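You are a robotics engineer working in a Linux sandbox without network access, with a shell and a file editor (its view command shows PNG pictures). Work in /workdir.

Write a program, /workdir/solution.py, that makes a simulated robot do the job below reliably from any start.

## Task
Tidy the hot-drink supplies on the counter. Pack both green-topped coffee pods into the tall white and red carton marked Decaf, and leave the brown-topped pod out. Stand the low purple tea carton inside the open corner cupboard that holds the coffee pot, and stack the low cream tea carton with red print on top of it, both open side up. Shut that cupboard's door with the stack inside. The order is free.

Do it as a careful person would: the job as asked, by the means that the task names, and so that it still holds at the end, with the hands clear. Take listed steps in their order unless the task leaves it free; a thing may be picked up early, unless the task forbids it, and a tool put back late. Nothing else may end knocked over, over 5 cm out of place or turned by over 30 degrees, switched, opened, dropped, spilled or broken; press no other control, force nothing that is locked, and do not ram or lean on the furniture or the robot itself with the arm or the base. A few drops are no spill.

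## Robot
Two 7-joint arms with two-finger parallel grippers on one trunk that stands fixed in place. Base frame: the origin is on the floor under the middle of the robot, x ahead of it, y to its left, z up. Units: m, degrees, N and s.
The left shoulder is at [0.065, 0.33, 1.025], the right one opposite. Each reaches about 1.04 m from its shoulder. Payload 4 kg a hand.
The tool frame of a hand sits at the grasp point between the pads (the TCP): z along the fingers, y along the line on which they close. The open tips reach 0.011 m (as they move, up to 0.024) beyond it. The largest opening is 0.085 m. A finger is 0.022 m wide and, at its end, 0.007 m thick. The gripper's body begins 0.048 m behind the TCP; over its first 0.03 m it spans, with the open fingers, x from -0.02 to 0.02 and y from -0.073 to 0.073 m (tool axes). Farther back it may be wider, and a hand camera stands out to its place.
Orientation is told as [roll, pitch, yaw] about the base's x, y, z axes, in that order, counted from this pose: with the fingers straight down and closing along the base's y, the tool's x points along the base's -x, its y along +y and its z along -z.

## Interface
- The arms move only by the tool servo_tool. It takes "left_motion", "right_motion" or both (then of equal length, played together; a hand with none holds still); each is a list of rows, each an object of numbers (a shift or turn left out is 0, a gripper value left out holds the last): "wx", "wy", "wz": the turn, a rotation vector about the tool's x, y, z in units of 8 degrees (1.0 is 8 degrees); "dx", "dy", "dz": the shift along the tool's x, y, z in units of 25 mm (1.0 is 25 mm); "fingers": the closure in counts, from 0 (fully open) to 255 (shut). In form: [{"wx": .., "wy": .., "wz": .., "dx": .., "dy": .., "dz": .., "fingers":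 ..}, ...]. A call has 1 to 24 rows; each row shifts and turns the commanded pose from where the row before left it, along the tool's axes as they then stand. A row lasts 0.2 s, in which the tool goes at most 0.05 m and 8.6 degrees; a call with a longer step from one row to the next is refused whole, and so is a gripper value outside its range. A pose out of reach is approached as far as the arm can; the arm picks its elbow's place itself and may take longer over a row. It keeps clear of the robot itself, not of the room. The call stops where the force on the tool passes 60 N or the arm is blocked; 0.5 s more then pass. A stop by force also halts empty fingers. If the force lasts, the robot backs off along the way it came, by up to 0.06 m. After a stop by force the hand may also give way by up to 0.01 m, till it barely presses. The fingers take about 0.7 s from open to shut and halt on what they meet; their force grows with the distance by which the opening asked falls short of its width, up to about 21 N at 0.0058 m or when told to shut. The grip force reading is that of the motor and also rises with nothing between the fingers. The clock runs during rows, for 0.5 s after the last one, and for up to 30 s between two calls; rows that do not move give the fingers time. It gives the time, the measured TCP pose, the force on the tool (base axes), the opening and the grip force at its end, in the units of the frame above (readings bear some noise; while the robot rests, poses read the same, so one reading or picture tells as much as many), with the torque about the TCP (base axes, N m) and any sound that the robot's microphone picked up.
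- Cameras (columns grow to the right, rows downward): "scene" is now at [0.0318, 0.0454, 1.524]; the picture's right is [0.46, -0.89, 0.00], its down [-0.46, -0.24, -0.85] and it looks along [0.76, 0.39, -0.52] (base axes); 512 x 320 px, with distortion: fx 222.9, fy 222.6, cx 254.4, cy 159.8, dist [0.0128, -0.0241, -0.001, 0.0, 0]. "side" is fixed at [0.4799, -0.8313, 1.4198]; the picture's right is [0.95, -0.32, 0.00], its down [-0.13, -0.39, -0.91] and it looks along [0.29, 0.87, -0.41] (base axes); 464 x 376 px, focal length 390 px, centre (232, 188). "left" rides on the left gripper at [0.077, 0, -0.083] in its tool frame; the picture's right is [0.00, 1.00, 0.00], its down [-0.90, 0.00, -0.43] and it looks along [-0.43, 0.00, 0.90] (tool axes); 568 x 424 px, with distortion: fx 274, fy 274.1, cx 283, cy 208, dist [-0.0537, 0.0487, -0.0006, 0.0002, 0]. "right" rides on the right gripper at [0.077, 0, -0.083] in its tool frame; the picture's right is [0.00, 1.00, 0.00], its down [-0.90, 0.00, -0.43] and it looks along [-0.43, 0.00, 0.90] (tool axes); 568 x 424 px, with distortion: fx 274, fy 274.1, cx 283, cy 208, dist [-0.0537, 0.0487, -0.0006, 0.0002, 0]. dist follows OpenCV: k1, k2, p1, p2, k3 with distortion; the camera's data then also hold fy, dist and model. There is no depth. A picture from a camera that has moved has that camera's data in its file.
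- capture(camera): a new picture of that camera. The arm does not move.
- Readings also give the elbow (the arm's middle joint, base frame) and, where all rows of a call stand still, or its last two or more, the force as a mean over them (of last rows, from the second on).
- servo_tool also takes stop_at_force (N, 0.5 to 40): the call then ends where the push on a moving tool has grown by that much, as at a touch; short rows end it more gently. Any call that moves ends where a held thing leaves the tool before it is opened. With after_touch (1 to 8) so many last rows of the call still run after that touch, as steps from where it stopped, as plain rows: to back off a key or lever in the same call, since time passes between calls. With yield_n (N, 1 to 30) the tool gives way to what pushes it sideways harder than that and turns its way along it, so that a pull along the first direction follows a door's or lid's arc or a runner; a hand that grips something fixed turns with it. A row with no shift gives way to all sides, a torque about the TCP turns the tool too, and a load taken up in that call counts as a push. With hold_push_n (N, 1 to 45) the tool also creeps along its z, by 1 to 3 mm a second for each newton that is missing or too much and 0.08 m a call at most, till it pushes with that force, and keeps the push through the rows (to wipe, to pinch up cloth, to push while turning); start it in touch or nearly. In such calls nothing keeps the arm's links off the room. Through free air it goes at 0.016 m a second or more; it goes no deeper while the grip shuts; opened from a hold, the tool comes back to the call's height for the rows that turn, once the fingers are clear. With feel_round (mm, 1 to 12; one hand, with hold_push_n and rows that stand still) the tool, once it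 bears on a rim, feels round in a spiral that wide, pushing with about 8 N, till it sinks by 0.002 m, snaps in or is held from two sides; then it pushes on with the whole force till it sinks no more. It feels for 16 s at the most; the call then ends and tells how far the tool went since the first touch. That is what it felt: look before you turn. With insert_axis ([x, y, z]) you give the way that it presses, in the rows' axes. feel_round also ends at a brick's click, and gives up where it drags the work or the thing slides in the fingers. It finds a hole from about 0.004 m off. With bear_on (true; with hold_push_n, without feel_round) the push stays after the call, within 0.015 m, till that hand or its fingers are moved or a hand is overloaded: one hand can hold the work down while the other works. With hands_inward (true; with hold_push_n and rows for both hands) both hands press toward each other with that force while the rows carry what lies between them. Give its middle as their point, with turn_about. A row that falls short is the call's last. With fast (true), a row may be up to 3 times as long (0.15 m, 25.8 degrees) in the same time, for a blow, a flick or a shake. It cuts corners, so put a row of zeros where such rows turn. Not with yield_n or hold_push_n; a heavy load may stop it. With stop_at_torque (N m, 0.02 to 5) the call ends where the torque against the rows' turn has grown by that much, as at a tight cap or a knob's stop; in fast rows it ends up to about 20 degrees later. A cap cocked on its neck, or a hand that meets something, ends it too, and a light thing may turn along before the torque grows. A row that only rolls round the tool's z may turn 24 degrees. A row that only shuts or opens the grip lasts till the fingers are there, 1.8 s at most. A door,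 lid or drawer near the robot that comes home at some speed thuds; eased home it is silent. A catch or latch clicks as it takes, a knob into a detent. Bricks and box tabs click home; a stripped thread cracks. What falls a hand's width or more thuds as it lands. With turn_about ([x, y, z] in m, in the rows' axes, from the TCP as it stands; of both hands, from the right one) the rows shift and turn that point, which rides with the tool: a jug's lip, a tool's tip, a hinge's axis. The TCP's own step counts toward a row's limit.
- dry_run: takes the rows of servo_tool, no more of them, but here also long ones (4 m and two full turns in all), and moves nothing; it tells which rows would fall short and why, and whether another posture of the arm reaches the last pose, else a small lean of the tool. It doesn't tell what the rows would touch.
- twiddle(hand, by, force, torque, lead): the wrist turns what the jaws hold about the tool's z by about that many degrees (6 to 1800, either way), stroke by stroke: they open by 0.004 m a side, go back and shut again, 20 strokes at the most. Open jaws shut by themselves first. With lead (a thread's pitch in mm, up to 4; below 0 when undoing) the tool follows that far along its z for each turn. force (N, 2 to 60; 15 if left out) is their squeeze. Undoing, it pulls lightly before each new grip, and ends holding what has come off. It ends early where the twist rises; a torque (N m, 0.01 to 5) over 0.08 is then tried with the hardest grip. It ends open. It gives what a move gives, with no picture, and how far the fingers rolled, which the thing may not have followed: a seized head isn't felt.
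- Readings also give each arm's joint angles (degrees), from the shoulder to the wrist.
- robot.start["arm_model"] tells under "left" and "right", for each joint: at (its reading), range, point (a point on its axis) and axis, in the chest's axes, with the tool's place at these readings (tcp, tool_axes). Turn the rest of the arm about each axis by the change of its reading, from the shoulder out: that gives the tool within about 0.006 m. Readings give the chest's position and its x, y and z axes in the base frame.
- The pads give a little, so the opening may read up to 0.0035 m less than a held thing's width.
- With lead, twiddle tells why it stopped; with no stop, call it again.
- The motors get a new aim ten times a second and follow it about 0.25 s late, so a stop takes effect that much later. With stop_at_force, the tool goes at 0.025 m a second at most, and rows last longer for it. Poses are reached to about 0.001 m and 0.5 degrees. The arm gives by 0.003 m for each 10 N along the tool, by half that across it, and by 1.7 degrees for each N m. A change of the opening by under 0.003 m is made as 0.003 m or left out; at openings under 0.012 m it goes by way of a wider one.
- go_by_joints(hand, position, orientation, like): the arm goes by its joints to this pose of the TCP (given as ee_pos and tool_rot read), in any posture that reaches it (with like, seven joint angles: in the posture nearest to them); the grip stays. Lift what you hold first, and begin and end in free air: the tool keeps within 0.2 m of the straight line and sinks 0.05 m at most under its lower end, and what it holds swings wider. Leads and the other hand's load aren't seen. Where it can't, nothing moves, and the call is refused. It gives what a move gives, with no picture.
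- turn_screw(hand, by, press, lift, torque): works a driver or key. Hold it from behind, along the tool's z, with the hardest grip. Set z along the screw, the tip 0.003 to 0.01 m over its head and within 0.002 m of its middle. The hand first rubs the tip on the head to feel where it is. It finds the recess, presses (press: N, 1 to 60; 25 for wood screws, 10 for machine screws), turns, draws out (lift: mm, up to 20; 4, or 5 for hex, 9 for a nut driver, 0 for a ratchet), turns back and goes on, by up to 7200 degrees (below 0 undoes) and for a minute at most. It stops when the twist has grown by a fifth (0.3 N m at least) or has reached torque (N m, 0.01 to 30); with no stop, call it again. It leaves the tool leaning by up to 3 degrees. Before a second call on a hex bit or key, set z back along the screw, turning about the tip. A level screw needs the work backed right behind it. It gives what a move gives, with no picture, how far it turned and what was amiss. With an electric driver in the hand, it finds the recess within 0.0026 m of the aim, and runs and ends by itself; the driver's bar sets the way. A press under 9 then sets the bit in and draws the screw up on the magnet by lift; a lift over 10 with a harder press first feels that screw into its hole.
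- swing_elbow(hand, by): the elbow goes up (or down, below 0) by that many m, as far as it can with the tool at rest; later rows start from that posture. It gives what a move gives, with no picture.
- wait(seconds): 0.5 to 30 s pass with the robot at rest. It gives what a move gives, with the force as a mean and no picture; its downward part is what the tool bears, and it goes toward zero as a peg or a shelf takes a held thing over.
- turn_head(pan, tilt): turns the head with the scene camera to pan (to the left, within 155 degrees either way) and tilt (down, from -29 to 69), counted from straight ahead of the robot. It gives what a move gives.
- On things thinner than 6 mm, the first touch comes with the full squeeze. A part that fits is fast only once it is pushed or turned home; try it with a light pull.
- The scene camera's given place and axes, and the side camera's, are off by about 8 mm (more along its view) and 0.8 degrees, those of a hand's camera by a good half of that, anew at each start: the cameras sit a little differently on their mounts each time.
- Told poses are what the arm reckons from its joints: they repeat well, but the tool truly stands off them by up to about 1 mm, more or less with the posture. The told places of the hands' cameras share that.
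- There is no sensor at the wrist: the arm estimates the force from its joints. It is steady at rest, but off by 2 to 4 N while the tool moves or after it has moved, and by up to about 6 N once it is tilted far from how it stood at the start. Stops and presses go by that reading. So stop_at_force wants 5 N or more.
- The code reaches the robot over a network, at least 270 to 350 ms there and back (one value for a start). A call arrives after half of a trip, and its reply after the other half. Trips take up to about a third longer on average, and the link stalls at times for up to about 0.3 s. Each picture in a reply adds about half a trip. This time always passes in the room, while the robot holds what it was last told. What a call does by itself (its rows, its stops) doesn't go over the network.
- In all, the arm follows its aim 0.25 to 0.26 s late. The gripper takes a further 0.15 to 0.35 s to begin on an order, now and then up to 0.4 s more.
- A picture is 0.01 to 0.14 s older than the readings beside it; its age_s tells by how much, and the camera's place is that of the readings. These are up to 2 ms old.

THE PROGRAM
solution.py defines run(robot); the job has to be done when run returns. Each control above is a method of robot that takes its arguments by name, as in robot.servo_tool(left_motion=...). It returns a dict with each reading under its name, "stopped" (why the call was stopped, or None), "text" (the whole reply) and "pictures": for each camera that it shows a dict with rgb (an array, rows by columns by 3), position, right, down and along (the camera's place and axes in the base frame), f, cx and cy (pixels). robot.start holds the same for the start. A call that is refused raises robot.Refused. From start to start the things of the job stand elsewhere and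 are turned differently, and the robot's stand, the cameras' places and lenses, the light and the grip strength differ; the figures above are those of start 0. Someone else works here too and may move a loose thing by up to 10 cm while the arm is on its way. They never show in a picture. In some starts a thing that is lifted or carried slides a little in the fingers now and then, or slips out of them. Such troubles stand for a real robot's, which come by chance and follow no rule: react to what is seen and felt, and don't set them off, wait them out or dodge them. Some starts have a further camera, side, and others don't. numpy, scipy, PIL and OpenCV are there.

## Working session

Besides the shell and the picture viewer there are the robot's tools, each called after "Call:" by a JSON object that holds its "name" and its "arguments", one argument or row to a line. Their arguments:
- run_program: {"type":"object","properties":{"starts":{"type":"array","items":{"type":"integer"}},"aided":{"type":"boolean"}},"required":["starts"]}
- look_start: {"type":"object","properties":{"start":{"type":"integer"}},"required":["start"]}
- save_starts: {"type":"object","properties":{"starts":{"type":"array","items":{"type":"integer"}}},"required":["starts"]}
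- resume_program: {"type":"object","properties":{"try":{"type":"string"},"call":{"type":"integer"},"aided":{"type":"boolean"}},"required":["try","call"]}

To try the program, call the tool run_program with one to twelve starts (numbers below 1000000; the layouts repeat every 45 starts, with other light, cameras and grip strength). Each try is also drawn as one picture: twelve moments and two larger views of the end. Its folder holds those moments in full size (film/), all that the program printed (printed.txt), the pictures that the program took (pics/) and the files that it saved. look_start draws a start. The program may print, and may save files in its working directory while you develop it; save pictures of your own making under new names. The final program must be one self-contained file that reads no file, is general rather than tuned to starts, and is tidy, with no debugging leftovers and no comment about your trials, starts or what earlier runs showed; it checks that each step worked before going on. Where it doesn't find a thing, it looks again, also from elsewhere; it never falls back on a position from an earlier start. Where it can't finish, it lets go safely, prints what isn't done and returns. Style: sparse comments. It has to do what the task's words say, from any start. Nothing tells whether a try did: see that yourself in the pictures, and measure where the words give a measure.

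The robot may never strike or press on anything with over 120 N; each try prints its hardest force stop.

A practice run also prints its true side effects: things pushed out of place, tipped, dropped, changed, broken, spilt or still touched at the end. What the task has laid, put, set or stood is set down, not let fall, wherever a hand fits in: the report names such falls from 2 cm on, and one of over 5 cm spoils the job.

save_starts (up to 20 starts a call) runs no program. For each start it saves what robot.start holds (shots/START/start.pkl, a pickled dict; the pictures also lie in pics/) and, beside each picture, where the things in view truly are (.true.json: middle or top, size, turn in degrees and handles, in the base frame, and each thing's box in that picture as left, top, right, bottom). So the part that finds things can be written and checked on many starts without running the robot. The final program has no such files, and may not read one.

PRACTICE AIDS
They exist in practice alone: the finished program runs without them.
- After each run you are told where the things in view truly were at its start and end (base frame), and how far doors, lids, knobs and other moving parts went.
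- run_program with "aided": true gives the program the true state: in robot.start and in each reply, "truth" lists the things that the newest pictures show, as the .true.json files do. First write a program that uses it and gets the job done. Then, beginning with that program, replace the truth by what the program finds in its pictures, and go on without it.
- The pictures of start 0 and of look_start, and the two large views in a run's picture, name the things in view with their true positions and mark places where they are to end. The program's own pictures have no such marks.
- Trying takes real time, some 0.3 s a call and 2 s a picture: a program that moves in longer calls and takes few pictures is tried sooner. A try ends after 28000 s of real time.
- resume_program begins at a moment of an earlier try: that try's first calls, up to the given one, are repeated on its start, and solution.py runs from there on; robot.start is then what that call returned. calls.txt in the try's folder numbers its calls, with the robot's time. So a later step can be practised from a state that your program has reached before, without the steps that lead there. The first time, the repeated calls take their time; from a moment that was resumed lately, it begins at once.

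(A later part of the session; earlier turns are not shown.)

```bash
cd /workdir; ls; wc -l src/*.py; cat src/a_geom.py src/b_arm.py
```

```text
base0.py
cam0.py
dev0.py
dev_run.py
dev_truth.py
e40.py
e41.py
e42.py
e43.py
ed.py
ex1.py
ex2.py
ex3.py
ex4.py
fe2.py
fe3.py
fe4.py
feas.py
held_new.pkl
held_old.pkl
kin.py
lg.py
mk.sh
mont.py
mv.py
off.py
off6.npy
pics
rp.py
runs
rv.py
shots
solution.py
src
start0
stub.py
t1.py
t10.py
t11.py
t12.py
t13.py
t14.py
t15.py
t16.py
t17.py
t18.py
t19.py
t2.py
t20.py
t21.py
t22.py
t23.py
t24.py
t25.py
t26.py
t27.py
t28.py
t29.py
t3.py
t30.py
t31.py
t32.py
t33.py
t34.py
t35.py
t36.py
t37.py
t38.py
t39.py
t4.py
t40.py
t41.py
t42.py
t43.py
t5.py
t6.py
t7.py
t8.py
t9.py
tr.py
v
x1.py
x2.py
   221 src/a_geom.py
   218 src/b_arm.py
   149 src/c1_view.py
   244 src/c2_fit.py
   141 src/c3_finder.py
    69 src/d1_body.py
   134 src/d2_scene.py
   304 src/e_plan.py
    75 src/f_goals.py
   457 src/g_job.py
  2012 total
"""Packs the decaf pods, stacks the tea cartons in the corner cupboard and shuts its door."""
import itertools
from dataclasses import dataclass
from functools import cached_property

import cv2
import numpy as np
from scipy import ndimage
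from scipy.optimize import least_squares
from scipy.spatial.transform import Rotation

HANDS = ("left", "right")
UP = np.array([0.0, 0.0, 1.0])
FINGERS_DOWN = np.diag([-1.0, 1.0, -1.0])
FULL_OPENING = 0.085
LIFT = 0.045
CAMERA_AT = np.array([0.077, 0.0, -0.083])
SIGHT = np.array([-0.28, 0.0, 0.96])

COUNTER_Z = 0.89
SHELF_Z = 0.91
TEA_SIZE = np.array([0.14, 0.066, 0.078])
DECAF_SIZE = np.array([0.078, 0.078, 0.15])
POD_SIZE = np.array([0.049, 0.049, 0.04])
LID_RADIUS = 0.0232
GRANITE_TINT = np.array([1.1, 1.0, 0.78])
EDGE_UNIT = 1 / 3000
SURE = 1.3

# The cupboard's frame: origin under the middle of its sill, x into it, y to the left.
OPENING_Y = (-0.175, 0.17)
OPENING_TOP = 1.29
HINGE = (-0.016, 0.188)
DOOR_WIDTH = 0.376
DOOR_FACES = (-0.003, 0.017)
DOOR_Z = (0.897, 1.304)
DOOR_OPEN = np.radians(95)
STACK_SPOT = (0.105, -0.055)
# The worktop's frame: origin at the right end of the diagonal edge, x toward the tiled wall.
WORKTOP = (-0.37, -0.146, -np.pi / 4)
WORKTOP_OUTLINE = np.array([(0, -0.733), (0, 0), (-0.28, 0.28), (-0.95, 0.28), (-0.95, 0.87), (0.02, 0.87),
                            (0.02, 0.5), (0.315, 0.2), (0.597, 0.2), (0.597, -0.733)])
# Places to look at, in the worktop's frame: x, y, height, and the hand's swerve and pitch in degrees.
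STATIONS = [(0.2, -0.12, 0, -30, 40), (0.38, -0.35, 0.06, -35, 15), (0.2, -0.5, 0, -25, 40), (0.42, -0.55, 0.08, -10, 15),
            (0.2, -0.55, 0, 15, 40), (0.38, -0.3, 0.06, 25, 15), (0.2, -0.15, 0, 35, 40)]
MORE_STATIONS = [(0.5, -0.15, 0, -10, 25), (0.45, -0.6, 0, -45, 35), (0.5, -0.55, 0, 10, 45), (0.1, -0.35, 0, 0, 60),
                 (0.35, -0.3, 0, 0, 55), (0.3, 0.05, 0, 10, 40), (0.0, 0.3, 0, 45, 45)]


class Failed(Exception):
    """A step did not work out."""


def other_hand(hand):
    return HANDS[1 - HANDS.index(hand)]


def heading(angle):
    return np.array([np.cos(angle), np.sin(angle), 0.0])


def bearing(vector):
    return np.arctan2(vector[1], vector[0])


def wrap(angle, period=2 * np.pi):
    return (angle + period / 2) % period - period / 2


def turn(rotvec):
    return Rotation.from_rotvec(rotvec).as_matrix()


def rotvec_of(matrix):
    return Rotation.from_matrix(matrix).as_rotvec()


def aim(yaw, pitch, roll=0.0):
    """Tool axes for fingers that point along yaw and pitch below level, with the camera on top."""
    z = heading(yaw) * np.cos(pitch) - UP * np.sin(pitch)
    y = heading(yaw - np.pi / 2)
    return np.column_stack([np.cross(y, z), y, z]) @ turn(UP * roll)


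class Pose:
    def __init__(self, p, R):
        self.p, self.R = np.asarray(p, float), np.asarray(R, float)

    @staticmethod
    def flat(x, y, yaw, z=0.0):
        return Pose((x, y, z), turn(UP * yaw))

    @property
    def yaw(self):
        return bearing(self.R[:, 0])

    def __call__(self, points):
        return np.asarray(points, float) @ self.R.T + self.p

    def __mul__(self, other):
        return Pose(self(other.p), self.R @ other.R)

    def inv(self):
        return Pose(-self.p @ self.R, self.R.T)

    def shifted(self, by):
        return Pose(self.p + by, self.R)

    def gap(self, other):
        return np.linalg.norm(other.p - self.p), np.linalg.norm(rotvec_of(self.R.T @ other.R))

    def steps_to(self, other, shift, angle):
        distance, twist = self.gap(other)
        n = max(1, int(np.ceil(max(distance / shift, twist / angle))))
        w = rotvec_of(self.R.T @ other.R)
        return [Pose(self.p + (other.p - self.p) * k / n, self.R @ turn(w * k / n)) for k in range(1, n + 1)]


def block(frame, xs, ys, zs, rounding=0.0):
    """An upright obstacle as a row: centre, yaw, half sizes, radius of its upright edges."""
    low, high = np.transpose([xs, ys, zs])
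    return np.r_[frame((low + high) / 2), frame.yaw, (high - low) / 2 - [rounding, rounding, 0], rounding]


def post(centre, radius, half_height):
    return np.r_[centre, 0, 0, 0, half_height, radius]


def clearance(blocks, centres, radii):
    """The least gap between each set of balls (..., n, 3) and the blocks."""
    x, y, z = np.moveaxis(np.asarray(centres, np.float32), -1, 0)
    least = np.full(x.shape, 9, np.float32)
    for cx, cy, cz, yaw, hx, hy, hz, rounding in np.asarray(blocks, np.float32):
        c, s = np.cos(yaw), np.sin(yaw)
        u = abs((x - cx) * c + (y - cy) * s) - hx
        v = abs((y - cy) * c - (x - cx) * s) - hy
        flat = np.hypot(np.maximum(u, 0), np.maximum(v, 0)) + np.minimum(np.maximum(u, v), 0) - rounding
        w = abs(z - cz) - hz
        np.minimum(least, np.hypot(np.maximum(flat, 0), np.maximum(w, 0)) + np.minimum(np.maximum(flat, w), 0), out=least)
    return (least - radii).min(-1)


class Room:
    """The fitted furniture, placed by where the cupboard is seen to be."""

    def __init__(self, cupboard, door_angle=DOOR_OPEN):
        self.cupboard = cupboard
        self.worktop = cupboard * Pose.flat(*WORKTOP)
        self.door_angle = door_angle

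    def door(self, angle=None):
        """The door's frame: x from the hinge to the free edge, y toward its inner face."""
        return self.cupboard * Pose.flat(*HINGE, -np.pi / 2 - (self.door_angle if angle is None else angle))

    def door_blocks(self, angle=None):
        door = self.door(angle)
        return [block(door, (0, DOOR_WIDTH), DOOR_FACES, DOOR_Z),
                block(door, (0.322, 0.358), (-0.04, 0), (0.98, 1.02))]

    def blocks(self):
        c, w = self.cupboard, self.worktop
        return [block(c, (0, 0.45), (-0.2, 0.2), (0.8, SHELF_Z)),
                block(c, (0, 0.45), (OPENING_Y[1], 0.3), (0.8, 1.35)),
                block(c, (0, 0.45), (-0.225, OPENING_Y[0]), (0.8, 1.35)),
                block(c, (0.19, 0.45), (-0.02, 0.2), (0.8, 1.12)),
                block(c, (-0.022, 0.45), (-0.225, 0.3), (OPENING_TOP, 2.2)),
                block(c, (-0.06, 0), (-0.24, -0.14), (1.33, 1.37)),
                block(w, (0.315, 0.7), (0.195, 0.23), (0.8, 1.35)),
                block(w, (0.595, 0.9), (-2, 0.6), (0.5, 2.2)),
                block(w, (0.29, 0.7), (-0.36, 0.2), (1.295, 2.2)),
                block(w, (0.03, 0.7), (-1.5, -0.76), (0.5, 0.93)),
                block(w, (0.1, 0.7), (-1.5, -0.75), (1.59, 2.2)),
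                block(w, (-0.7, -0.1), (0.32, 0.9), (1.31, 1.72)),
                block(w, (-0.265, -0.225), (0.27, 0.33), (1.36, 1.66)),
                block(w, (-1.0, 0.03), (0.465, 0.9), (1.295, 2.2))]

    def inset(self, points):
        """How far each point lies within the worktop's outline."""
        outline = np.float32(WORKTOP_OUTLINE)
        local = self.worktop.inv()(points).reshape(-1, 3)
        return np.array([cv2.pointPolygonTest(outline, (float(x), float(y)), True) for x, y, _ in local])


class Thing:
    """A loose thing; its pose lies at its middle, with z toward its lid or open side."""

    def __init__(self, kind, pose):
        self.kind, self.pose = kind, pose
        self.is_pod = kind in ("green", "brown")
        self.name = kind + (" pod" if self.is_pod else " carton")
        self.size = POD_SIZE if self.is_pod else DECAF_SIZE if kind == "decaf" else TEA_SIZE

    @property
    def upright(self):
        return self.pose.R[2, 2] > 0.9

    @property
    def top(self):
        return self.pose(UP * self.size[2] / 2)

    @property
    def outline(self):
        return self.pose(SHAPES[self.kind].points)

    def block(self):
        if self.is_pod:
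            return post(self.pose.p, *((0.0245, 0.02) if self.upright else (0.031, 0.026)))
        level = np.argmin(abs(self.pose.R[2]))
        frame = Pose.flat(*self.pose.p[:2], bearing(self.pose.R[:, level]), self.pose.p[2])
        half = abs(frame.R.T @ self.pose.R) @ self.size / 2
        return block(frame, *np.c_[-half, half])

    def balls(self, tool):
        """Its shape as balls in the frame of the tool that holds it."""
        if self.is_pod:
            local = np.array([(0, 0, 0.003, 0.025)])
        else:
            reach = self.size / 2 - 0.012
            local = np.array([(*(reach * (x, y, z)), 0.014) for x in np.linspace(-1, 1, 5) for y in (-1, 1) for z in (-1, 1)]
                             + [(x, 0, 0, 0.033) for x in (-0.037, 0, 0.037)])
        return np.c_[(tool.inv() * self.pose)(local[:, :3]), local[:, 3]]


def hand_balls(opening):
    """The wrist, gripper and hand camera as balls (x, y, z, radius) in the tool's frame."""
    tip = 0.011 + 0.013 * np.sqrt(max(0.0, 1 - opening / FULL_OPENING))
    balls = [(0, 0, z, 0.041) for z in (-0.26, -0.22, -0.18, -0.14, -0.11)]
    balls += [(0.082, 0, -0.096, 0.033), (-0.043, 0, -0.118, 0.024), (0, 0, -0.074, 0.026)]
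    for side in (-1, 1):
        y = side * opening / 2
        balls += [(0.06, side * 0.024, -0.157, 0.03), (0, side * 0.044, -0.076, 0.026),
                  (0, y + side * 0.012, tip - 0.06, 0.02), (0, y + side * 0.006, tip - 0.036, 0.013)]
        balls += [(x, y + side * 0.0035, z, 0.0055) for x in (-0.007, 0.007) for z in (tip - 0.004, tip - 0.017)]
    return np.array(balls)


class Arm:
    """Kinematics of one arm; every method takes a batch of postures."""

    def __init__(self, start, hand):
        model = start["arm_model"][hand]
        chest = Pose(start["chest position"], np.transpose(start["chest axes"]))
        self.at, self.limits = np.radians(model["at"]), np.radians(model["range"]).T
        self.points = chest(model["point"])
        self.axes = model["axis"] @ chest.R.T
        self.axes /= np.linalg.norm(self.axes, axis=1, keepdims=True)
        self.skews = np.array([np.cross(np.eye(3), axis) for axis in self.axes])
        self.tool = chest * Pose(model["tcp"], Rotation.from_matrix(np.transpose(model["tool_axes"])).as_matrix())
        self.shoulder = np.r_[self.points[0, :2], self.points[1, 2]]
        self.random = np.random.default_rng(0)

    def forward(self, q):
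        change = np.atleast_2d(q) - self.at
        n = len(change)
        sin, versin = np.sin(change)[..., None, None], 1 - np.cos(change)[..., None, None]
        R, t = np.tile(np.eye(3), (n, 1, 1)), np.zeros((n, 3))
        points, axes = np.empty((2, n, 7, 3))
        for i, K in enumerate(self.skews):
            points[:, i], axes[:, i] = R @ self.points[i] + t, R @ self.axes[i]
            R = R @ (np.eye(3) + sin[:, i] * K + versin[:, i] * (K @ K))
            t = points[:, i] - R @ self.points[i]
        return R @ self.tool.p + t, R @ self.tool.R, points, axes

    def pose(self, q):
        p, R, _, _ = self.forward(q)
        return Pose(p[0], R[0])

    def converge(self, q, error, rows, iterations):
        """Damped least-norm steps on the chosen rows of the tool's shift and turn."""
        q = np.array(q, float, ndmin=2)
        weight = np.array([1, 1, 1, 0.3, 0.3, 0.3])[rows]
        for k in range(iterations + 1):
            p, R, points, axes = self.forward(q)
            e = error(p, R)[:, rows] * weight
            if k == iterations:
                return q, np.linalg.norm(e, axis=1)
            Jt = np.concatenate([np.cross(axes, p[:, None] - points), axes], 2)[..., rows] * weight
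            step = (Jt @ np.linalg.solve(Jt.transpose(0, 2, 1) @ Jt + 2e-4 * np.eye(len(rows)), e[..., None]))[..., 0]
            step *= 0.45 / np.maximum(0.45, abs(step).max(1, keepdims=True))
            q = np.clip(q + step, self.limits[0] + 0.04, self.limits[1] - 0.04)

    def solve(self, p, R, q, iterations):
        def error(at, axes):
            return np.c_[p - at, rotvec_of(R @ axes.transpose(0, 2, 1))]
        return self.converge(q, error, list(range(6)), iterations)

    def level(self, q, up, z):
        """The nearest postures that keep the tool's vector up upright, with the tool at height z."""
        def error(at, axes):
            return np.c_[(z - at[:, 2])[:, None] * UP, np.cross(axes @ up, UP)]
        return self.converge(q, error, [2, 3, 4], 6)

    def postures(self, poses, near, count):
        """Postures that reach the poses, with the index of the pose that each reaches."""
        index = np.repeat(np.arange(len(poses)), count)
        p, R = np.array([pose.p for pose in poses])[index], np.array([pose.R for pose in poses])[index]
        out = p - 0.3 * R[:, :, 2] - self.shoulder
        seeds = self.random.normal([0, 0.3, 0, 1.5, 0, 0.5, 0], [0.7, 0.4, 0.8, 0.3, 1.3, 0.8, 1.0], (len(p), 7))
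        seeds[:, 0] += np.arctan2(out[:, 1], out[:, 0]) * np.sign(self.axes[0, 2])
        seeds[::count] = near
        within = np.linalg.norm(out, axis=1) < 0.76
        if not within.any():
            return seeds[:0], index[:0]
        q, error = self.solve(p[within], R[within], np.clip(seeds[within], *self.limits), 22)
        return q[error < 3e-4], index[within][error < 3e-4]

    def link_balls(self, points):
        upper = points[:, None, 1] + np.linspace(0.3, 1, 5)[:, None] * (points[:, None, 3] - points[:, None, 1])
        fore = points[:, None, 3] + np.linspace(0.2, 1, 5)[:, None] * (points[:, None, 5] - points[:, None, 3])
        return np.concatenate([upper, fore], 1), np.array([0.06, 0.055, 0.06, 0.065, 0.072, 0.06, 0.05, 0.045, 0.05, 0.056])

    def balls(self, q, opening):
        p, R, points, _ = self.forward(q)
        centres, radii = self.link_balls(points)
        hand = hand_balls(opening)
        return np.r_[np.c_[centres[0], radii], np.c_[Pose(p[0], R[0])(hand[:, :3]), hand[:, 3]]]

    def blocks(self, q):
        """This arm as an obstacle for the other one."""
        p, R, points, _ = self.forward(q)
        centres, radii = self.link_balls(points)
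        hand = Pose(p[0], R[0])([(0, 0, -0.23), (0.025, 0, -0.16), (0.035, 0, -0.09), (0, 0, -0.03)])
        return [post(c, r, r) for c, r in zip([*centres[0], *hand], [*radii, 0.05, 0.08, 0.085, 0.065])]

    def strain(self, q):
        """Grows near joint limits and singular postures."""
        slack = np.minimum(q - self.limits[0], self.limits[1] - q)
        return ((np.maximum(0, 1 - slack / 0.3) ** 2).sum(1) + 0.6 * np.maximum(0, 1 - abs(q[:, 5]) / 0.4)
                + np.maximum(0, 1 - q[:, 3] / 0.5))

    def trace(self, path, shift, angle):
        """The tool's poses along a path of postures, in even steps."""
        p, R, _, _ = self.forward(path)
        twists = np.linalg.norm(rotvec_of(R[:-1].transpose(0, 2, 1) @ R[1:]), axis=1)
        gone = np.r_[0, np.maximum(np.linalg.norm(np.diff(p, axis=0), axis=1) / shift, twists / angle).cumsum()]
        marks = np.linspace(0, gone[-1], int(gone[-1]) + 2)[1:]
        return [Pose(*pose) for pose in zip(*self.forward(np.transpose([np.interp(marks, gone, joint) for joint in path.T]))[:2])]


class Space:
    """The room that one arm has: obstacles, the hand's shape and what it holds."""
    elbow_room = 0.008

    def __init__(self, arm, furniture, loose, opening, load=()):
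        self.arm, self.furniture, self.loose = arm, furniture, loose
        self.hand = hand_balls(opening)
        self.tool = np.array([*self.hand, *load])

    def room(self, q):
        """The least gap of each posture, less what the furniture and the arm's links want besides."""
        p, R, points, _ = self.arm.forward(q)
        links, link_radii = self.arm.link_balls(points)
        tool = p[:, None] + self.tool[:, :3] @ R.transpose(0, 2, 1)
        centres, radii = np.concatenate([links, tool], 1), np.r_[link_radii + self.elbow_room, self.tool[:, 3]]
        own = len(link_radii) + len(self.hand)
        trunk = [post(self.arm.shoulder - 0.14 * UP, 0.06, 0.2), post((-0.02, 0, 1.2), 0.11, 0.45)]
        folded = np.linalg.norm(tool[:, 2:8, None] - links[:, None, :4], axis=-1).min((1, 2)) - 0.11
        return np.min([clearance(self.furniture, centres, radii) - 0.008, clearance(self.loose, centres, radii),
                       (centres[:, :own, 2] - radii[:own]).min(1) - COUNTER_Z + 0.004, folded,
                       clearance(trunk[:1], centres[:, 7:], radii[7:]), clearance(trunk[1:], centres, radii)], 0)

    def track(self, q, legs):
        """Follows straight legs (a list of poses for each posture); gives the ends, least room and strain."""
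        least, strain = self.room(q), self.arm.strain(q)
        for goals in zip(*legs):
            p0, R0, _, _ = self.arm.forward(q)
            shift = np.array([goal.p for goal in goals]) - p0
            w = rotvec_of(R0.transpose(0, 2, 1) @ np.array([goal.R for goal in goals]))
            n = int(np.ceil(max(np.linalg.norm(shift, axis=1).max() / 0.02, np.linalg.norm(w, axis=1).max() / 0.1, 1)))
            for k in range(1, n + 1):
                q, error = self.arm.solve(p0 + shift * k / n, R0 @ turn(w * k / n), q, 3)
                least = np.minimum(least, np.where(error < 1e-3, self.room(q), -1))
                strain = np.maximum(strain, self.arm.strain(q))
        return q, least, strain

    def route(self, q0, q1, margin, up=None, over=None):
        """Postures from q0 to q1. With up, the load stays upright, and over(places, axes) tells where it may go."""
        arm = self.arm
        ends, tips = self.room([q0, q1]) - 0.003, arm.forward([q0, q1])[0]

        def legs(starts, stops):
            starts, stops = np.broadcast_arrays(np.atleast_2d(starts), np.atleast_2d(stops))
            n = int(np.clip(abs(stops - starts).max() / 0.04, 4, 70))
            paths, good = np.linspace(starts, stops, n, axis=1), np.ones((len(starts), n), bool)
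            if up is not None:
                heights = np.linspace(arm.forward(starts)[0][:, 2], arm.forward(stops)[0][:, 2], n, axis=1)
                upright, error = arm.level(paths.reshape(-1, 7), up, heights.ravel())
                paths[:, 1:-1], good = upright.reshape(paths.shape)[:, 1:-1], error.reshape(good.shape) < 0.006
                good[:, 1:] &= abs(np.diff(paths, axis=1)).max(2) < 0.3
            tcp, axes, _, _ = arm.forward(paths.reshape(-1, 7))
            wanted = np.minimum(margin, (ends + 0.15 * np.linalg.norm(tcp[:, None] - tips, axis=2)).min(1))
            free = (self.room(paths.reshape(-1, 7)) >= wanted) & (over(tcp, axes) if over else True)
            length = (abs(np.diff(paths, axis=1)).max(2) + 3 * np.linalg.norm(np.diff(tcp.reshape(-1, n, 3), axis=1), axis=2)).sum(1)
            return paths, np.where((good & free.reshape(good.shape)).all(1), length, np.inf)

        def leaves(tree):
            return np.array([length for length, _ in tree]), np.array([path[-1] for _, path in tree])

        trees, tried = ([(0.0, q0[None])], [(0.0, q1[None])]), set()
        for spread in (0, 0.25, 0.5, 0.5, 0.7, 0.7, 0.9):
            share = np.clip(arm.random.uniform(-0.2, 1.2, (120, 1)), 0, 1)
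            vias = q0 + share * (q1 - q0) + arm.random.normal(0, spread, (120, 7)) * arm.random.uniform(0.3, 1, (120, 1))
            vias = np.clip(vias, arm.limits[0] + 0.3, arm.limits[1] - 0.3)
            if up is not None:
                heights = tips[0, 2] + share[:, 0] * (tips[1, 2] - tips[0, 2]) + arm.random.uniform(0, 0.25 * spread, 120)
                vias = arm.level(vias, up, heights)[0]
            vias = vias[self.room(vias) > min(margin, ends.min())]
            for tree in trees if spread and len(vias) else ():
                gone, nodes = leaves(tree)
                parent = (0.5 * gone[:, None] + 2 * abs(nodes[:, None] - vias).max(2)).argmin(0)
                tree += [(gone[i] + length, np.vstack([tree[i][1], path]))
                         for i, path, length in zip(parent, *legs(nodes[parent], vias)) if length < np.inf]
            (out, out_nodes), (back, back_nodes) = map(leaves, trees)
            guess = out[:, None] + 3 * abs(out_nodes[:, None] - back_nodes).max(2) + back
            pairs = [pair for pair in zip(*np.unravel_index(np.argsort(guess, axis=None)[:900], guess.shape)) if pair not in tried][:80]
            if pairs:
                tried.update(pairs)
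                i, j = np.transpose(pairs)
                across, length = legs(out_nodes[i], back_nodes[j])
                k = np.argmin(out[i] + length + back[j])
                if length[k] < np.inf:
                    return np.vstack([trees[0][i[k]][1], across[k], trees[1][j[k]][1][::-1]])
        return None

    def corners(self, path):
        """Drops the postures that lie on the straight way between their neighbours."""
        kept, i = [], 0
        tcp = self.arm.forward(path)[0]
        while i < len(path) - 1:
            for j in range(len(path) - 1, i, -1):
                chord = path[j] - path[i]
                share = np.clip((path[i:j + 1] - path[i]) @ chord / (chord @ chord + 1e-12), 0, 1)
                straight = path[i] + share[:, None] * chord
                if abs(straight - path[i:j + 1]).max() < 0.05 and \
                        abs(self.arm.forward(straight)[0] - tcp[i:j + 1]).max() < 0.007:
                    break
            kept.append(path[j])
            i = j
        return kept
```

View /workdir/v/m.png

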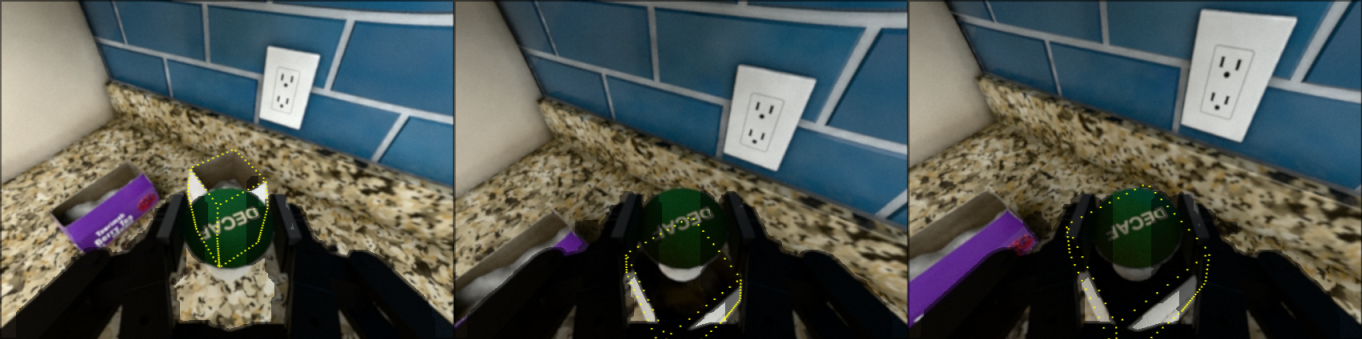

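```bash
cd /workdir; cat src/c1_view.py src/c2_fit.py
```

```text
def blur(image, sigma):
    return cv2.GaussianBlur(image, (0, 0), sigma)


class Grid:
    """A level raster over a frame: rows along its x, columns along its y."""

    def __init__(self, frame, xs, ys, cell):
        self.frame, self.cell, self.low = frame, cell, np.array([xs[0], ys[0]])
        self.shape = (int((xs[1] - xs[0]) / cell), int((ys[1] - ys[0]) / cell))

    def points(self, z, cells=None):
        cells = np.moveaxis(np.indices(self.shape), 0, -1) if cells is None else np.asarray(cells)
        return self.frame(np.concatenate([self.low + cells * self.cell, np.full((*cells.shape[:-1], 1), z)], -1))

    def cells(self, points):
        return (self.frame.inv()(points)[..., :2] - self.low) / self.cell

    def fill(self, corners):
        outline = np.int32(np.round(self.cells(corners)[:, ::-1] * 16))
        return cv2.fillPoly(np.zeros(self.shape, np.uint8), [outline], 1, shift=4) > 0


class View:
    """One picture with its camera; mount is the camera's estimated shift and turn on its bracket."""

    def __init__(self, camera, picture, mount, balls):
        self.camera, self.mount = camera, mount
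        self.pixels = np.array(picture["rgb"], np.uint8)
        axes = np.column_stack([picture["right"], picture["down"], picture["along"]])
        self.told = Pose(picture["position"], Rotation.from_matrix(axes).as_matrix())
        self.focal = np.array([picture["f"], picture.get("fy", picture["f"])])
        self.centre = np.array([picture["cx"], picture["cy"]])
        self.dist = np.array(picture.get("dist", np.zeros(5)), float)
        self.clear = self.unhidden(balls)
        self.fields, self.agreement = {}, None

    @property
    def rgb(self):
        return np.float32(self.pixels)

    @property
    def pose(self):
        return self.told * Pose(self.mount[:3], turn(self.mount[3:]))

    def project(self, points):
        local = self.pose.inv()(points)
        depth = np.maximum(local[..., 2], 1e-3)
        x, y = local[..., 0] / depth, local[..., 1] / depth
        r = np.minimum(x * x + y * y, 2.2)
        k1, k2, p1, p2, k3 = self.dist
        gain = 1 + r * (k1 + r * (k2 + r * k3))
        bent = np.stack([x * gain + p2 * (r + 2 * x * x) + 2 * p1 * x * y,
                         y * gain + p1 * (r + 2 * y * y) + 2 * p2 * x * y], -1)
        return np.where(local[..., 2:] > 1e-3, np.clip(bent * self.focal + self.centre, -1e4, 1e4), -1e4)

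    def sights(self, pixels):
        """Lines of sight in the camera's own axes."""
        K = np.array([[self.focal[0], 0, self.centre[0]], [0, self.focal[1], self.centre[1]], [0, 0, 1]])
        flat = cv2.undistortPointsIter(np.float64(pixels).reshape(-1, 1, 2), K, self.dist, None, None, (3, 20, 1e-8))
        return np.c_[flat[:, 0], np.ones(len(flat))]

    def onto(self, pixels, z):
        pose = self.pose
        rays = self.sights(pixels) @ pose.R.T
        return pose.p + rays * (z - pose.p[2]) / np.minimum(rays[:, 2:], -1e-3)

    def unhidden(self, balls):
        """The pixels that the robot itself does not cover."""
        rows, columns = self.pixels.shape[:2]
        rays = self.sights(np.moveaxis(np.mgrid[2:rows:4, 2:columns:4][::-1], 0, -1))
        rays /= np.linalg.norm(rays, axis=1, keepdims=True)
        centres = self.pose.inv()(balls[:, :3])
        beyond = (centres ** 2).sum(1) - balls[:, 3] ** 2
        hit = (rays @ centres[beyond > 0].T > np.sqrt(beyond[beyond > 0])).any(1)
        hidden = cv2.resize(np.float32(hit.reshape(len(range(2, rows, 4)), -1)), (columns, rows)) > 0.3
        if self.camera in HANDS:
            grey = blur(self.rgb.mean(2), 1.5)
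            dark = cv2.morphologyEx(np.uint8(grey < 0.42 * np.percentile(grey, 75)), cv2.MORPH_OPEN, np.ones((9, 9)))
            near = cv2.dilate(np.uint8(hidden), np.ones((41, 41)))
            hidden |= cv2.dilate(dark & near, np.ones((7, 7))) > 0
        clear = np.zeros((rows, columns), np.uint8)
        clear[2:-2, 2:-2] = ~hidden[2:-2, 2:-2]
        return clear

    def cover(self, points, border):
        """The pixels of the body that spans these points, and those round it."""
        outline = cv2.convexHull(np.int32(self.project(points)))
        return cv2.polylines(cv2.fillPoly(np.zeros_like(self.clear), [outline], 1), [outline], True, 1, 2 * border + 1) > 0

    def hide(self, points):
        self.clear[self.cover(points, 4)] = 0
        self.fields, self.agreement = {}, None

    @staticmethod
    def at(image, pixels):
        flat = np.float32(pixels).reshape(-1, 2)
        rows = np.resize(flat, (len(flat) // 1000 + 1, 1000, 2))
        values = cv2.remap(image, rows, None, cv2.INTER_LINEAR).reshape(-1, *image.shape[2:])
        return values[:len(flat)].reshape(np.shape(pixels)[:-1] + image.shape[2:])

    def sees(self, points):
        return self.at(self.clear, self.project(points)) > 0

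    def plan(self, grid, z):
        """The picture as it would lie on the level z, and where it shows that level."""
        pixels = self.project(grid.points(z))
        return self.at(self.rgb, pixels), self.at(np.float32(self.clear), pixels) > 0.9

    @cached_property
    def colours(self):
        """Masks of the colours that tell the things apart, after taking out the camera's cast."""
        soft = blur(self.rgb, 0.7)
        r, g, b = np.moveaxis(soft, 2, 0)
        stone = (self.clear > 0) & (r > b) & (r < 1.35 * g) & (r < 1.9 * b) & (g > 60) & (r < 245)
        gain = np.median(soft[stone] / g[stone][:, None], 0) if stone.sum() > 3000 else GRANITE_TINT
        r, g, b = np.moveaxis(soft * np.float32(np.clip(GRANITE_TINT / gain, 0.85, 1.2)), 2, 0) + 4
        masks = dict(green=(g > 1.06 * r + 6) & (g > 1.04 * b) & (g > 30),
                     brown=(r > 1.4 * g) & (g > 1.15 * b) & (r < 3.2 * g) & (r > 45),
                     purple=(b > 1.3 * g) & (r > 1.1 * g) & (b > 0.95 * r),
                     white=(abs(blur(b, 2) / blur(r, 2) - 0.99) < 0.11) & (g > 60))
        return {name: np.uint8(mask) for name, mask in masks.items()}

    def edges(self, sigma):
        """A blurred field of doubled edge direction, in which speckle averages out, and what is in clear sight."""
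        if not self.fields:
            soft = blur(np.sqrt(self.rgb + 4), 0.8)
            gx, gy = (cv2.Sobel(soft, cv2.CV_32F, *order, scale=1 / 8) for order in ((1, 0), (0, 1)))
            xx, yy, xy = (gx * gx).sum(2), (gy * gy).sum(2), (gx * gy).sum(2)
            scale = self.clear / (cv2.dilate(xx + yy, np.ones((5, 5))) + 0.12)
            self.fields[0] = np.float16(np.dstack([(xx - yy) * scale, 2 * xy * scale]))
        sigma = min((0.6, 1.5, 3, 6, 12), key=lambda level: abs(np.log(level / sigma)))
        if sigma not in self.fields:
            field = blur(np.float32(self.fields[0]), sigma) * max(1, 0.8 * sigma)
            self.fields[sigma] = np.int16(np.dstack([field, self.clear]) / EDGE_UNIT)
        return self.fields[sigma]


def speckle(image, shown, sigma):
    """Strength of spots, as against plain faces and straight edges."""
    grey = blur(np.log(image.mean(2) + 12), 0.7)
    inner = np.float32(cv2.erode(np.uint8(shown), np.ones((5, 5))))
    gx, gy = (cv2.Sobel(grey, cv2.CV_32F, *order, scale=1 / 8) * inner for order in ((1, 0), (0, 1)))
    size = np.hypot(gx, gy) + 0.03
    weight = blur(inner, sigma) + 1e-3
    xx, yy, xy = (blur(a * b / size ** 2, sigma) / weight for a, b in ((gx, gx), (gy, gy), (gx, gy)))
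    return np.sqrt(np.maximum(0, xx + yy - np.hypot(xx - yy, 2 * xy))), inner > 0


class Wire:
    """Straight edges as rows of points. An edge given with its two faces' normals shows only when they let it."""

    def __init__(self, edges, spacing):
        rows = []
        for a, b, *faces in edges:
            a, b = np.array(a, float), np.array(b, float)
            n = max(1, round(np.linalg.norm(b - a) / spacing))
            first, second, crease = faces or (UP, -UP, True)
            rows += [np.r_[a + (b - a) * (k + 0.5) / n, (b - a) / n, first, second, crease] for k in range(n)]
        self.points, self.steps, self.first, self.second, crease = np.split(np.array(rows), [3, 6, 9, 12], 1)
        self.crease = crease[:, 0] > 0

    def facing(self, eyes):
        first, second = (eyes @ normal.T > (self.points * normal).sum(1) for normal in (self.first, self.second))
        return np.where(self.crease, first | second, first != second)

    def match(self, views, p, R, sigma):
        """For a batch of poses and each view: the length of the edges that lie on the picture's, and of those in sight."""
        out = np.zeros((2, len(views), len(p)))
        Rt = R.transpose(0, 2, 1)
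        points, steps = np.float32(p[:, None] + self.points @ Rt), np.float32(self.steps @ Rt)
        for k, view in enumerate(views):
            towards = view.pose.p - p
            pose, point = np.nonzero(self.facing((Rt @ towards[..., None])[..., 0]))
            pixels = view.project(points[pose, point])
            field = EDGE_UNIT * view.at(view.edges(sigma * max(1, 0.3 / np.linalg.norm(towards.mean(0)))), pixels)
            shown = field[:, 2] > 0.5
            pose, point, field = pose[shown], point[shown], field[shown]
            u, v = (view.project(points[pose, point] + steps[pose, point]) - pixels[shown]).T
            length = np.hypot(u, v) + 1e-6
            weight = np.minimum(length, 8)
            along = (field[:, 0] * (v * v - u * u) - field[:, 1] * 2 * u * v) / length ** 2
            out[:, k] = np.bincount(pose, weight * along, len(p)), np.bincount(pose, weight, len(p))
        return out

    def scores(self, views, p, R, sigma):
        found, shown = self.match(views, p, R, sigma).sum(1)
        return found / (0.7 * shown + 0.3 * shown.max() + 40)

    def score(self, views, pose):
        return self.scores(views, pose.p[None], pose.R[None], 0.6)[0]

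    def fit(self, views, pose, freedom, sigmas=(3, 1.5, 0.6), count=120, trust=0.0):
        """Searches round the pose along the rows of freedom (shift and turn, in its own axes); trust favours staying."""
        random, freedom = np.random.default_rng(0), np.array(freedom, float)
        spread, gone = np.eye(len(freedom)), 0
        for sigma in np.repeat(sigmas, 3):
            tries = random.normal(size=(count, len(freedom))) @ spread.T
            tries[0] = 0
            moves = tries @ freedom
            scores = self.scores(views, pose(moves[:, :3]), pose.R @ turn(moves[:, 3:]), sigma)
            scores *= 1 - trust + trust / (1 + 2 * ((gone + tries) ** 2).sum(1))
            best = tries[np.argsort(-scores)[:max(6, count // 12)]]
            centre = np.average(best, 0, 0.7 ** np.arange(len(best)))
            spread = np.linalg.cholesky((best - centre).T @ (best - centre) / len(best) + 0.2 * spread @ spread.T)
            move, gone = centre @ freedom, gone + centre
            pose = pose * Pose(move[:3], turn(move[3:]))
        return pose, self.score(views, pose)


def sliding(pose, shift, angle):
    """The freedom of a thing that stays on its support."""
    rows = np.diag([shift, shift, 0, 0, 0, angle])[[0, 1, 5]]
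    return np.c_[rows[:, :3] @ pose.R, rows[:, 3:] @ pose.R]


class Shape(Wire):
    """A body lofted through rings of corners, from its base to its top, with sample points on its walls and top."""

    def __init__(self, rings, angular):
        normals = [np.cross(np.roll(low, -1, 0) - low, high - low) for low, high in zip(rings, rings[1:])]
        normals = [np.tile(-UP, (len(rings[0]), 1)), *normals, np.tile(UP, (len(rings[0]), 1))]
        edges, walls = [], []
        for i, k in itertools.product(range(len(rings)), range(len(rings[0]))):
            edges.append((rings[i][k - 1], rings[i][k], normals[i][k - 1], normals[i + 1][k - 1], i in (0, len(rings) - 1)))
            if i:
                edges.append((rings[i - 1][k], rings[i][k], normals[i][k], normals[i][k - 1], angular))
                for u, v in itertools.product(np.linspace(0.1, 0.9, 6) if angular else [0.5], (0.2, 0.5, 0.8)):
                    low, high = ((1 - u) * ring[k - 1] + u * ring[k] for ring in rings[i - 1:i + 1])
                    walls.append([*(low + v * (high - low)), *normals[i][k - 1] / np.linalg.norm(normals[i][k - 1])])
        super().__init__(edges, 0.007)
        self.walls = np.array(walls)
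        self.top = np.array([[*(corner * (part, part, 1)), *UP] for corner in rings[-1] for part in (0.3, 0.6, 0.85)])


def carton_shape(*rings):
    return Shape([np.array([(x, y, z), (-x, y, z), (-x, -y, z), (x, -y, z)]) / 1000 for x, y, z in rings], True)


def pod_shape():
    circle = np.array([heading(angle) for angle in np.radians(np.arange(0, 360, 12))])
    return Shape([radius * circle + z * UP for radius, z in ((0.017, -0.02), (LID_RADIUS, 0.02))], False)


SHAPES = dict(purple=carton_shape((68, 28, -39), (67.5, 30, 7), (63.5, 23.2, 40)),
              cream=carton_shape((68.5, 30, -39), (67.5, 31.5, 8), (62.7, 25, 41)),
              decaf=carton_shape((36.7, 36.7, -75), (38, 38, 26), (31.5, 31.5, 76)),
              green=pod_shape(), brown=pod_shape())


def room_wire():
    worktop, door = Pose.flat(*WORKTOP), Room(Pose.flat(0, 0, 0)).door()
    right, left = OPENING_Y
    edges = [((-0.003, y, SHELF_Z), (-0.003, y, OPENING_TOP)) for y in (left, right, right - 0.018, right - 0.025)]
    edges += [((-0.002, right, z), (-0.002, left, z)) for z in (COUNTER_Z, SHELF_Z, OPENING_TOP)]
    outline = np.c_[WORKTOP_OUTLINE, np.full(len(WORKTOP_OUTLINE), COUNTER_Z)]
    edges += [worktop(outline[[i, j]]) for i, j in ((0, 1), (1, 2), (-1, 0), (-3, -2))]
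    edges += [worktop([(0.62, y, 0.988) for y in (-0.73, 0.18)]), worktop([(0.305, y, 1.314) for y in (-0.34, 0.17)]),
              door([(x, DOOR_FACES[1], DOOR_Z[0]) for x in (0, DOOR_WIDTH)])]
    return Wire(edges, 0.025)


def door_wire():
    """The lower and free edges of the door's outer face, and its grooves."""
    corners = [(x, DOOR_FACES[0], z) for x, z in ((0, DOOR_Z[0]), (DOOR_WIDTH, DOOR_Z[0]), (DOOR_WIDTH, DOOR_Z[1]))]
    grooves = [[(x, DOOR_FACES[0], z) for x in (0.03, 0.345)] for z in 0.924 + 0.0199 * np.arange(14)]
    return Wire([corners[:2], corners[1:], *grooves], 0.015)


def guess_cupboard(views):
    """Likely poses of the cupboard, from matching the worktop's outline to where the pictures show granite."""
    grid = Grid(Pose.flat(0, 0, 0), (-0.5, 1.5), (-1.3, 1.3), 0.004)
    best, looks = np.zeros((2, *grid.shape), np.float32)
    for view in views:
        strength, shown = speckle(*view.plan(grid, COUNTER_Z), 4)
        if shown.sum() > 500:
            best = np.maximum(best, shown * strength / np.percentile(strength[shown], 92))
            looks += shown
    evidence = np.clip((best - 0.72) * 5, -1, 1) * (looks > 0)
    evidence = cv2.resize(evidence, None, fx=0.5, fy=0.5, interpolation=cv2.INTER_AREA)
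    coarse = Grid(grid.frame, (-0.5, 1.5), (-1.3, 1.3), 0.008)
    stencil = Grid(grid.frame, (-1.2, 1.2), (-1.2, 1.2), 0.008)
    padded = cv2.copyMakeBorder(evidence, *[stencil.shape[0] // 2] * 4, cv2.BORDER_CONSTANT)
    outline = np.c_[WORKTOP_OUTLINE, np.zeros(len(WORKTOP_OUTLINE))]
    beside = np.array([(0.55, -0.733, 0), *outline[:4], (-0.95, -1.0, 0), (0.55, -1.0, 0)])
    shelf = np.array([*outline[6:8], (0.6, 0.45, 0), (0.3, 0.8, 0)])
    found = []
    for yaw in np.radians(np.arange(-120, 121, 1.5)):
        frame = Pose.flat(0, 0, yaw)
        top = stencil.fill(frame(outline))
        bare = stencil.fill(frame(beside)) | stencil.fill(frame(shelf))
        near_top, near_bare = (cv2.dilate(np.uint8(mask), np.ones((31, 31))) > 0 for mask in (top, bare))
        weights = np.float32(top * np.where(near_bare, 1, 0.2) - 1.0 * (bare & near_top & ~top))
        scores = cv2.matchTemplate(padded, weights, cv2.TM_CCORR)[:coarse.shape[0], :coarse.shape[1]]
        places = coarse.points(0)
        stand = -places @ frame.R
        scores[(stand[..., 0] > -0.15) | (stand[..., 1] > 0.1)] = -np.inf
        cell = np.unravel_index(scores.argmax(), scores.shape)
        found.append((scores[cell], *places[cell][:2], yaw))
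    best = found.index(max(found))
    return [Pose.flat(*found[k][1:]) * Pose.flat(*WORKTOP).inv() for k in range(best - 6, best + 7, 3) if 0 <= k < len(found)]


def fit_cupboard(views, guesses, reach):
    wire = room_wire()
    fits = [wire.fit(views, guess, sliding(guess, reach * part, 2 * reach * part), sigmas, 300) for guess in guesses
            for part, sigmas in ((1, (6, 3, 1.5, 0.6)), (1, (3, 1.5, 0.6)), (0.4, (1.5, 0.6)))]
    return max(fits, key=lambda fit: fit[1])


class Calibration:
    """Finds how the cameras sit on their mounts, from granite specks that several pictures share."""

    def __init__(self):
        self.mounts, self.views, self.specks, self.pairs = {}, [], [], []

    def mount(self, camera):
        return self.mounts.setdefault(camera, np.zeros(6))

    def add(self, views, room):
        for view in views:
            self.pair_up(view, room)
        self.views += views
        self.solve()

    def pair_up(self, view, room):
        grid = Grid(room.worktop, (-0.3, 0.6), (-0.73, 0.5), 0.0018)
        image, shown = view.plan(grid, COUNTER_Z)
        shown &= grid.fill(room.worktop(np.c_[WORKTOP_OUTLINE, np.zeros(len(WORKTOP_OUTLINE))]))
        keys, traits = cv2.SIFT_create(1500).detectAndCompute(np.uint8(image.mean(2)), np.uint8(shown))
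        if len(keys) < 30:
            return
        spots = grid.points(COUNTER_Z, [key.pt[::-1] for key in keys])
        sights = view.sights(view.project(spots))
        for other, other_spots, other_sights, other_traits in self.specks:
            pairs = np.array([(a.queryIdx, a.trainIdx) for a, b in cv2.BFMatcher().knnMatch(traits, other_traits, k=2)
                              if a.distance < 0.75 * b.distance], int).reshape(-1, 2)
            pairs = pairs[np.linalg.norm(spots[pairs[:, 0]] - other_spots[pairs[:, 1]], axis=1) < 0.04]
            if len(pairs) >= 12:
                pairs = pairs[::len(pairs) // 50 + 1]
                self.pairs.append(((view, sights[pairs[:, 0]]), (other, other_sights[pairs[:, 1]])))
        self.specks.append((view, spots, sights, traits))

    def solve(self):
        def misses(values):
            for mount, part in zip(self.mounts.values(), values.reshape(-1, 6)):
                mount[:] = part
            poses = {view: view.pose for view in self.views}
            out = [values / np.tile(np.repeat([0.006, 0.012], 3), len(self.mounts))]
            for pair in self.pairs:
                rays = [(poses[view].p, sights @ poses[view].R.T) for view, sights in pair]
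                first, second = (eye + ray * (COUNTER_Z - eye[2]) / ray[:, 2:] for eye, ray in rays)
                out.append((first - second)[:, :2].ravel() / 0.0012)
            return np.concatenate(out)
        start = np.concatenate(list(self.mounts.values()))
        misses(least_squares(misses, start, loss="soft_l1", x_scale=0.01, max_nfev=25).x)


class Granite:
    """Tells where a picture shows the bare worktop: there its specks agree with those in other pictures."""

    def __init__(self, room):
        self.grid = Grid(room.worktop, (-0.45, 0.6), (-0.75, 0.6), 0.003)
        self.fine = Grid(room.worktop, (-0.45075, 0.6), (-0.75075, 0.6), 0.0015)
        self.grains = []

    def grain(self, view):
        """The picture's specks on the worktop, and the slant under which it sees them."""
        image, shown = view.plan(self.fine, COUNTER_Z)
        grey, weight = (cv2.resize(np.float32(layer), self.grid.shape[::-1], interpolation=cv2.INTER_AREA)
                        for layer in (np.log(image.mean(2) + 20) * shown, shown))
        sharp, soft = (blur(grey, sigma) / (blur(weight, sigma) + 1e-3) for sigma in (0.8, 2.5))
        specks, sights = (sharp - soft) * (weight > 0.9), view.pose.p - self.grid.points(COUNTER_Z)
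        return specks / (np.sqrt(blur(specks ** 2, 2)) + 0.02), np.complex64(sights[..., :2] @ (1, 1j) / sights[..., 2])

    def learn(self, views):
        self.grains = self.grains[:16] + [self.grain(view) for view in views]

    def bare(self, view, points):
        """Whether bare worktop shows in the picture where the points lie."""
        if view.agreement is None:
            own, slant = self.grain(view)
            view.agreement = np.zeros(self.grid.shape, np.float32)
            for other, other_slant in self.grains:
                power = (blur(own ** 2 * (other != 0), 3) + 0.1) * (blur(other ** 2 * (own != 0), 3) + 0.1)
                alike = blur(own * other, 3) / np.sqrt(power) * (abs(slant - other_slant) > 0.3)
                view.agreement = np.maximum(view.agreement, alike)
        eye = view.pose.p
        behind = eye + (points - eye) * (eye[2] - COUNTER_Z) / np.maximum(eye[2] - points[..., 2:], 1e-3)
        agrees = view.at(view.agreement, self.grid.cells(behind)[..., ::-1]) > 0.65
        return agrees & (view.at(view.colours["white"], view.project(points)) == 0)
```

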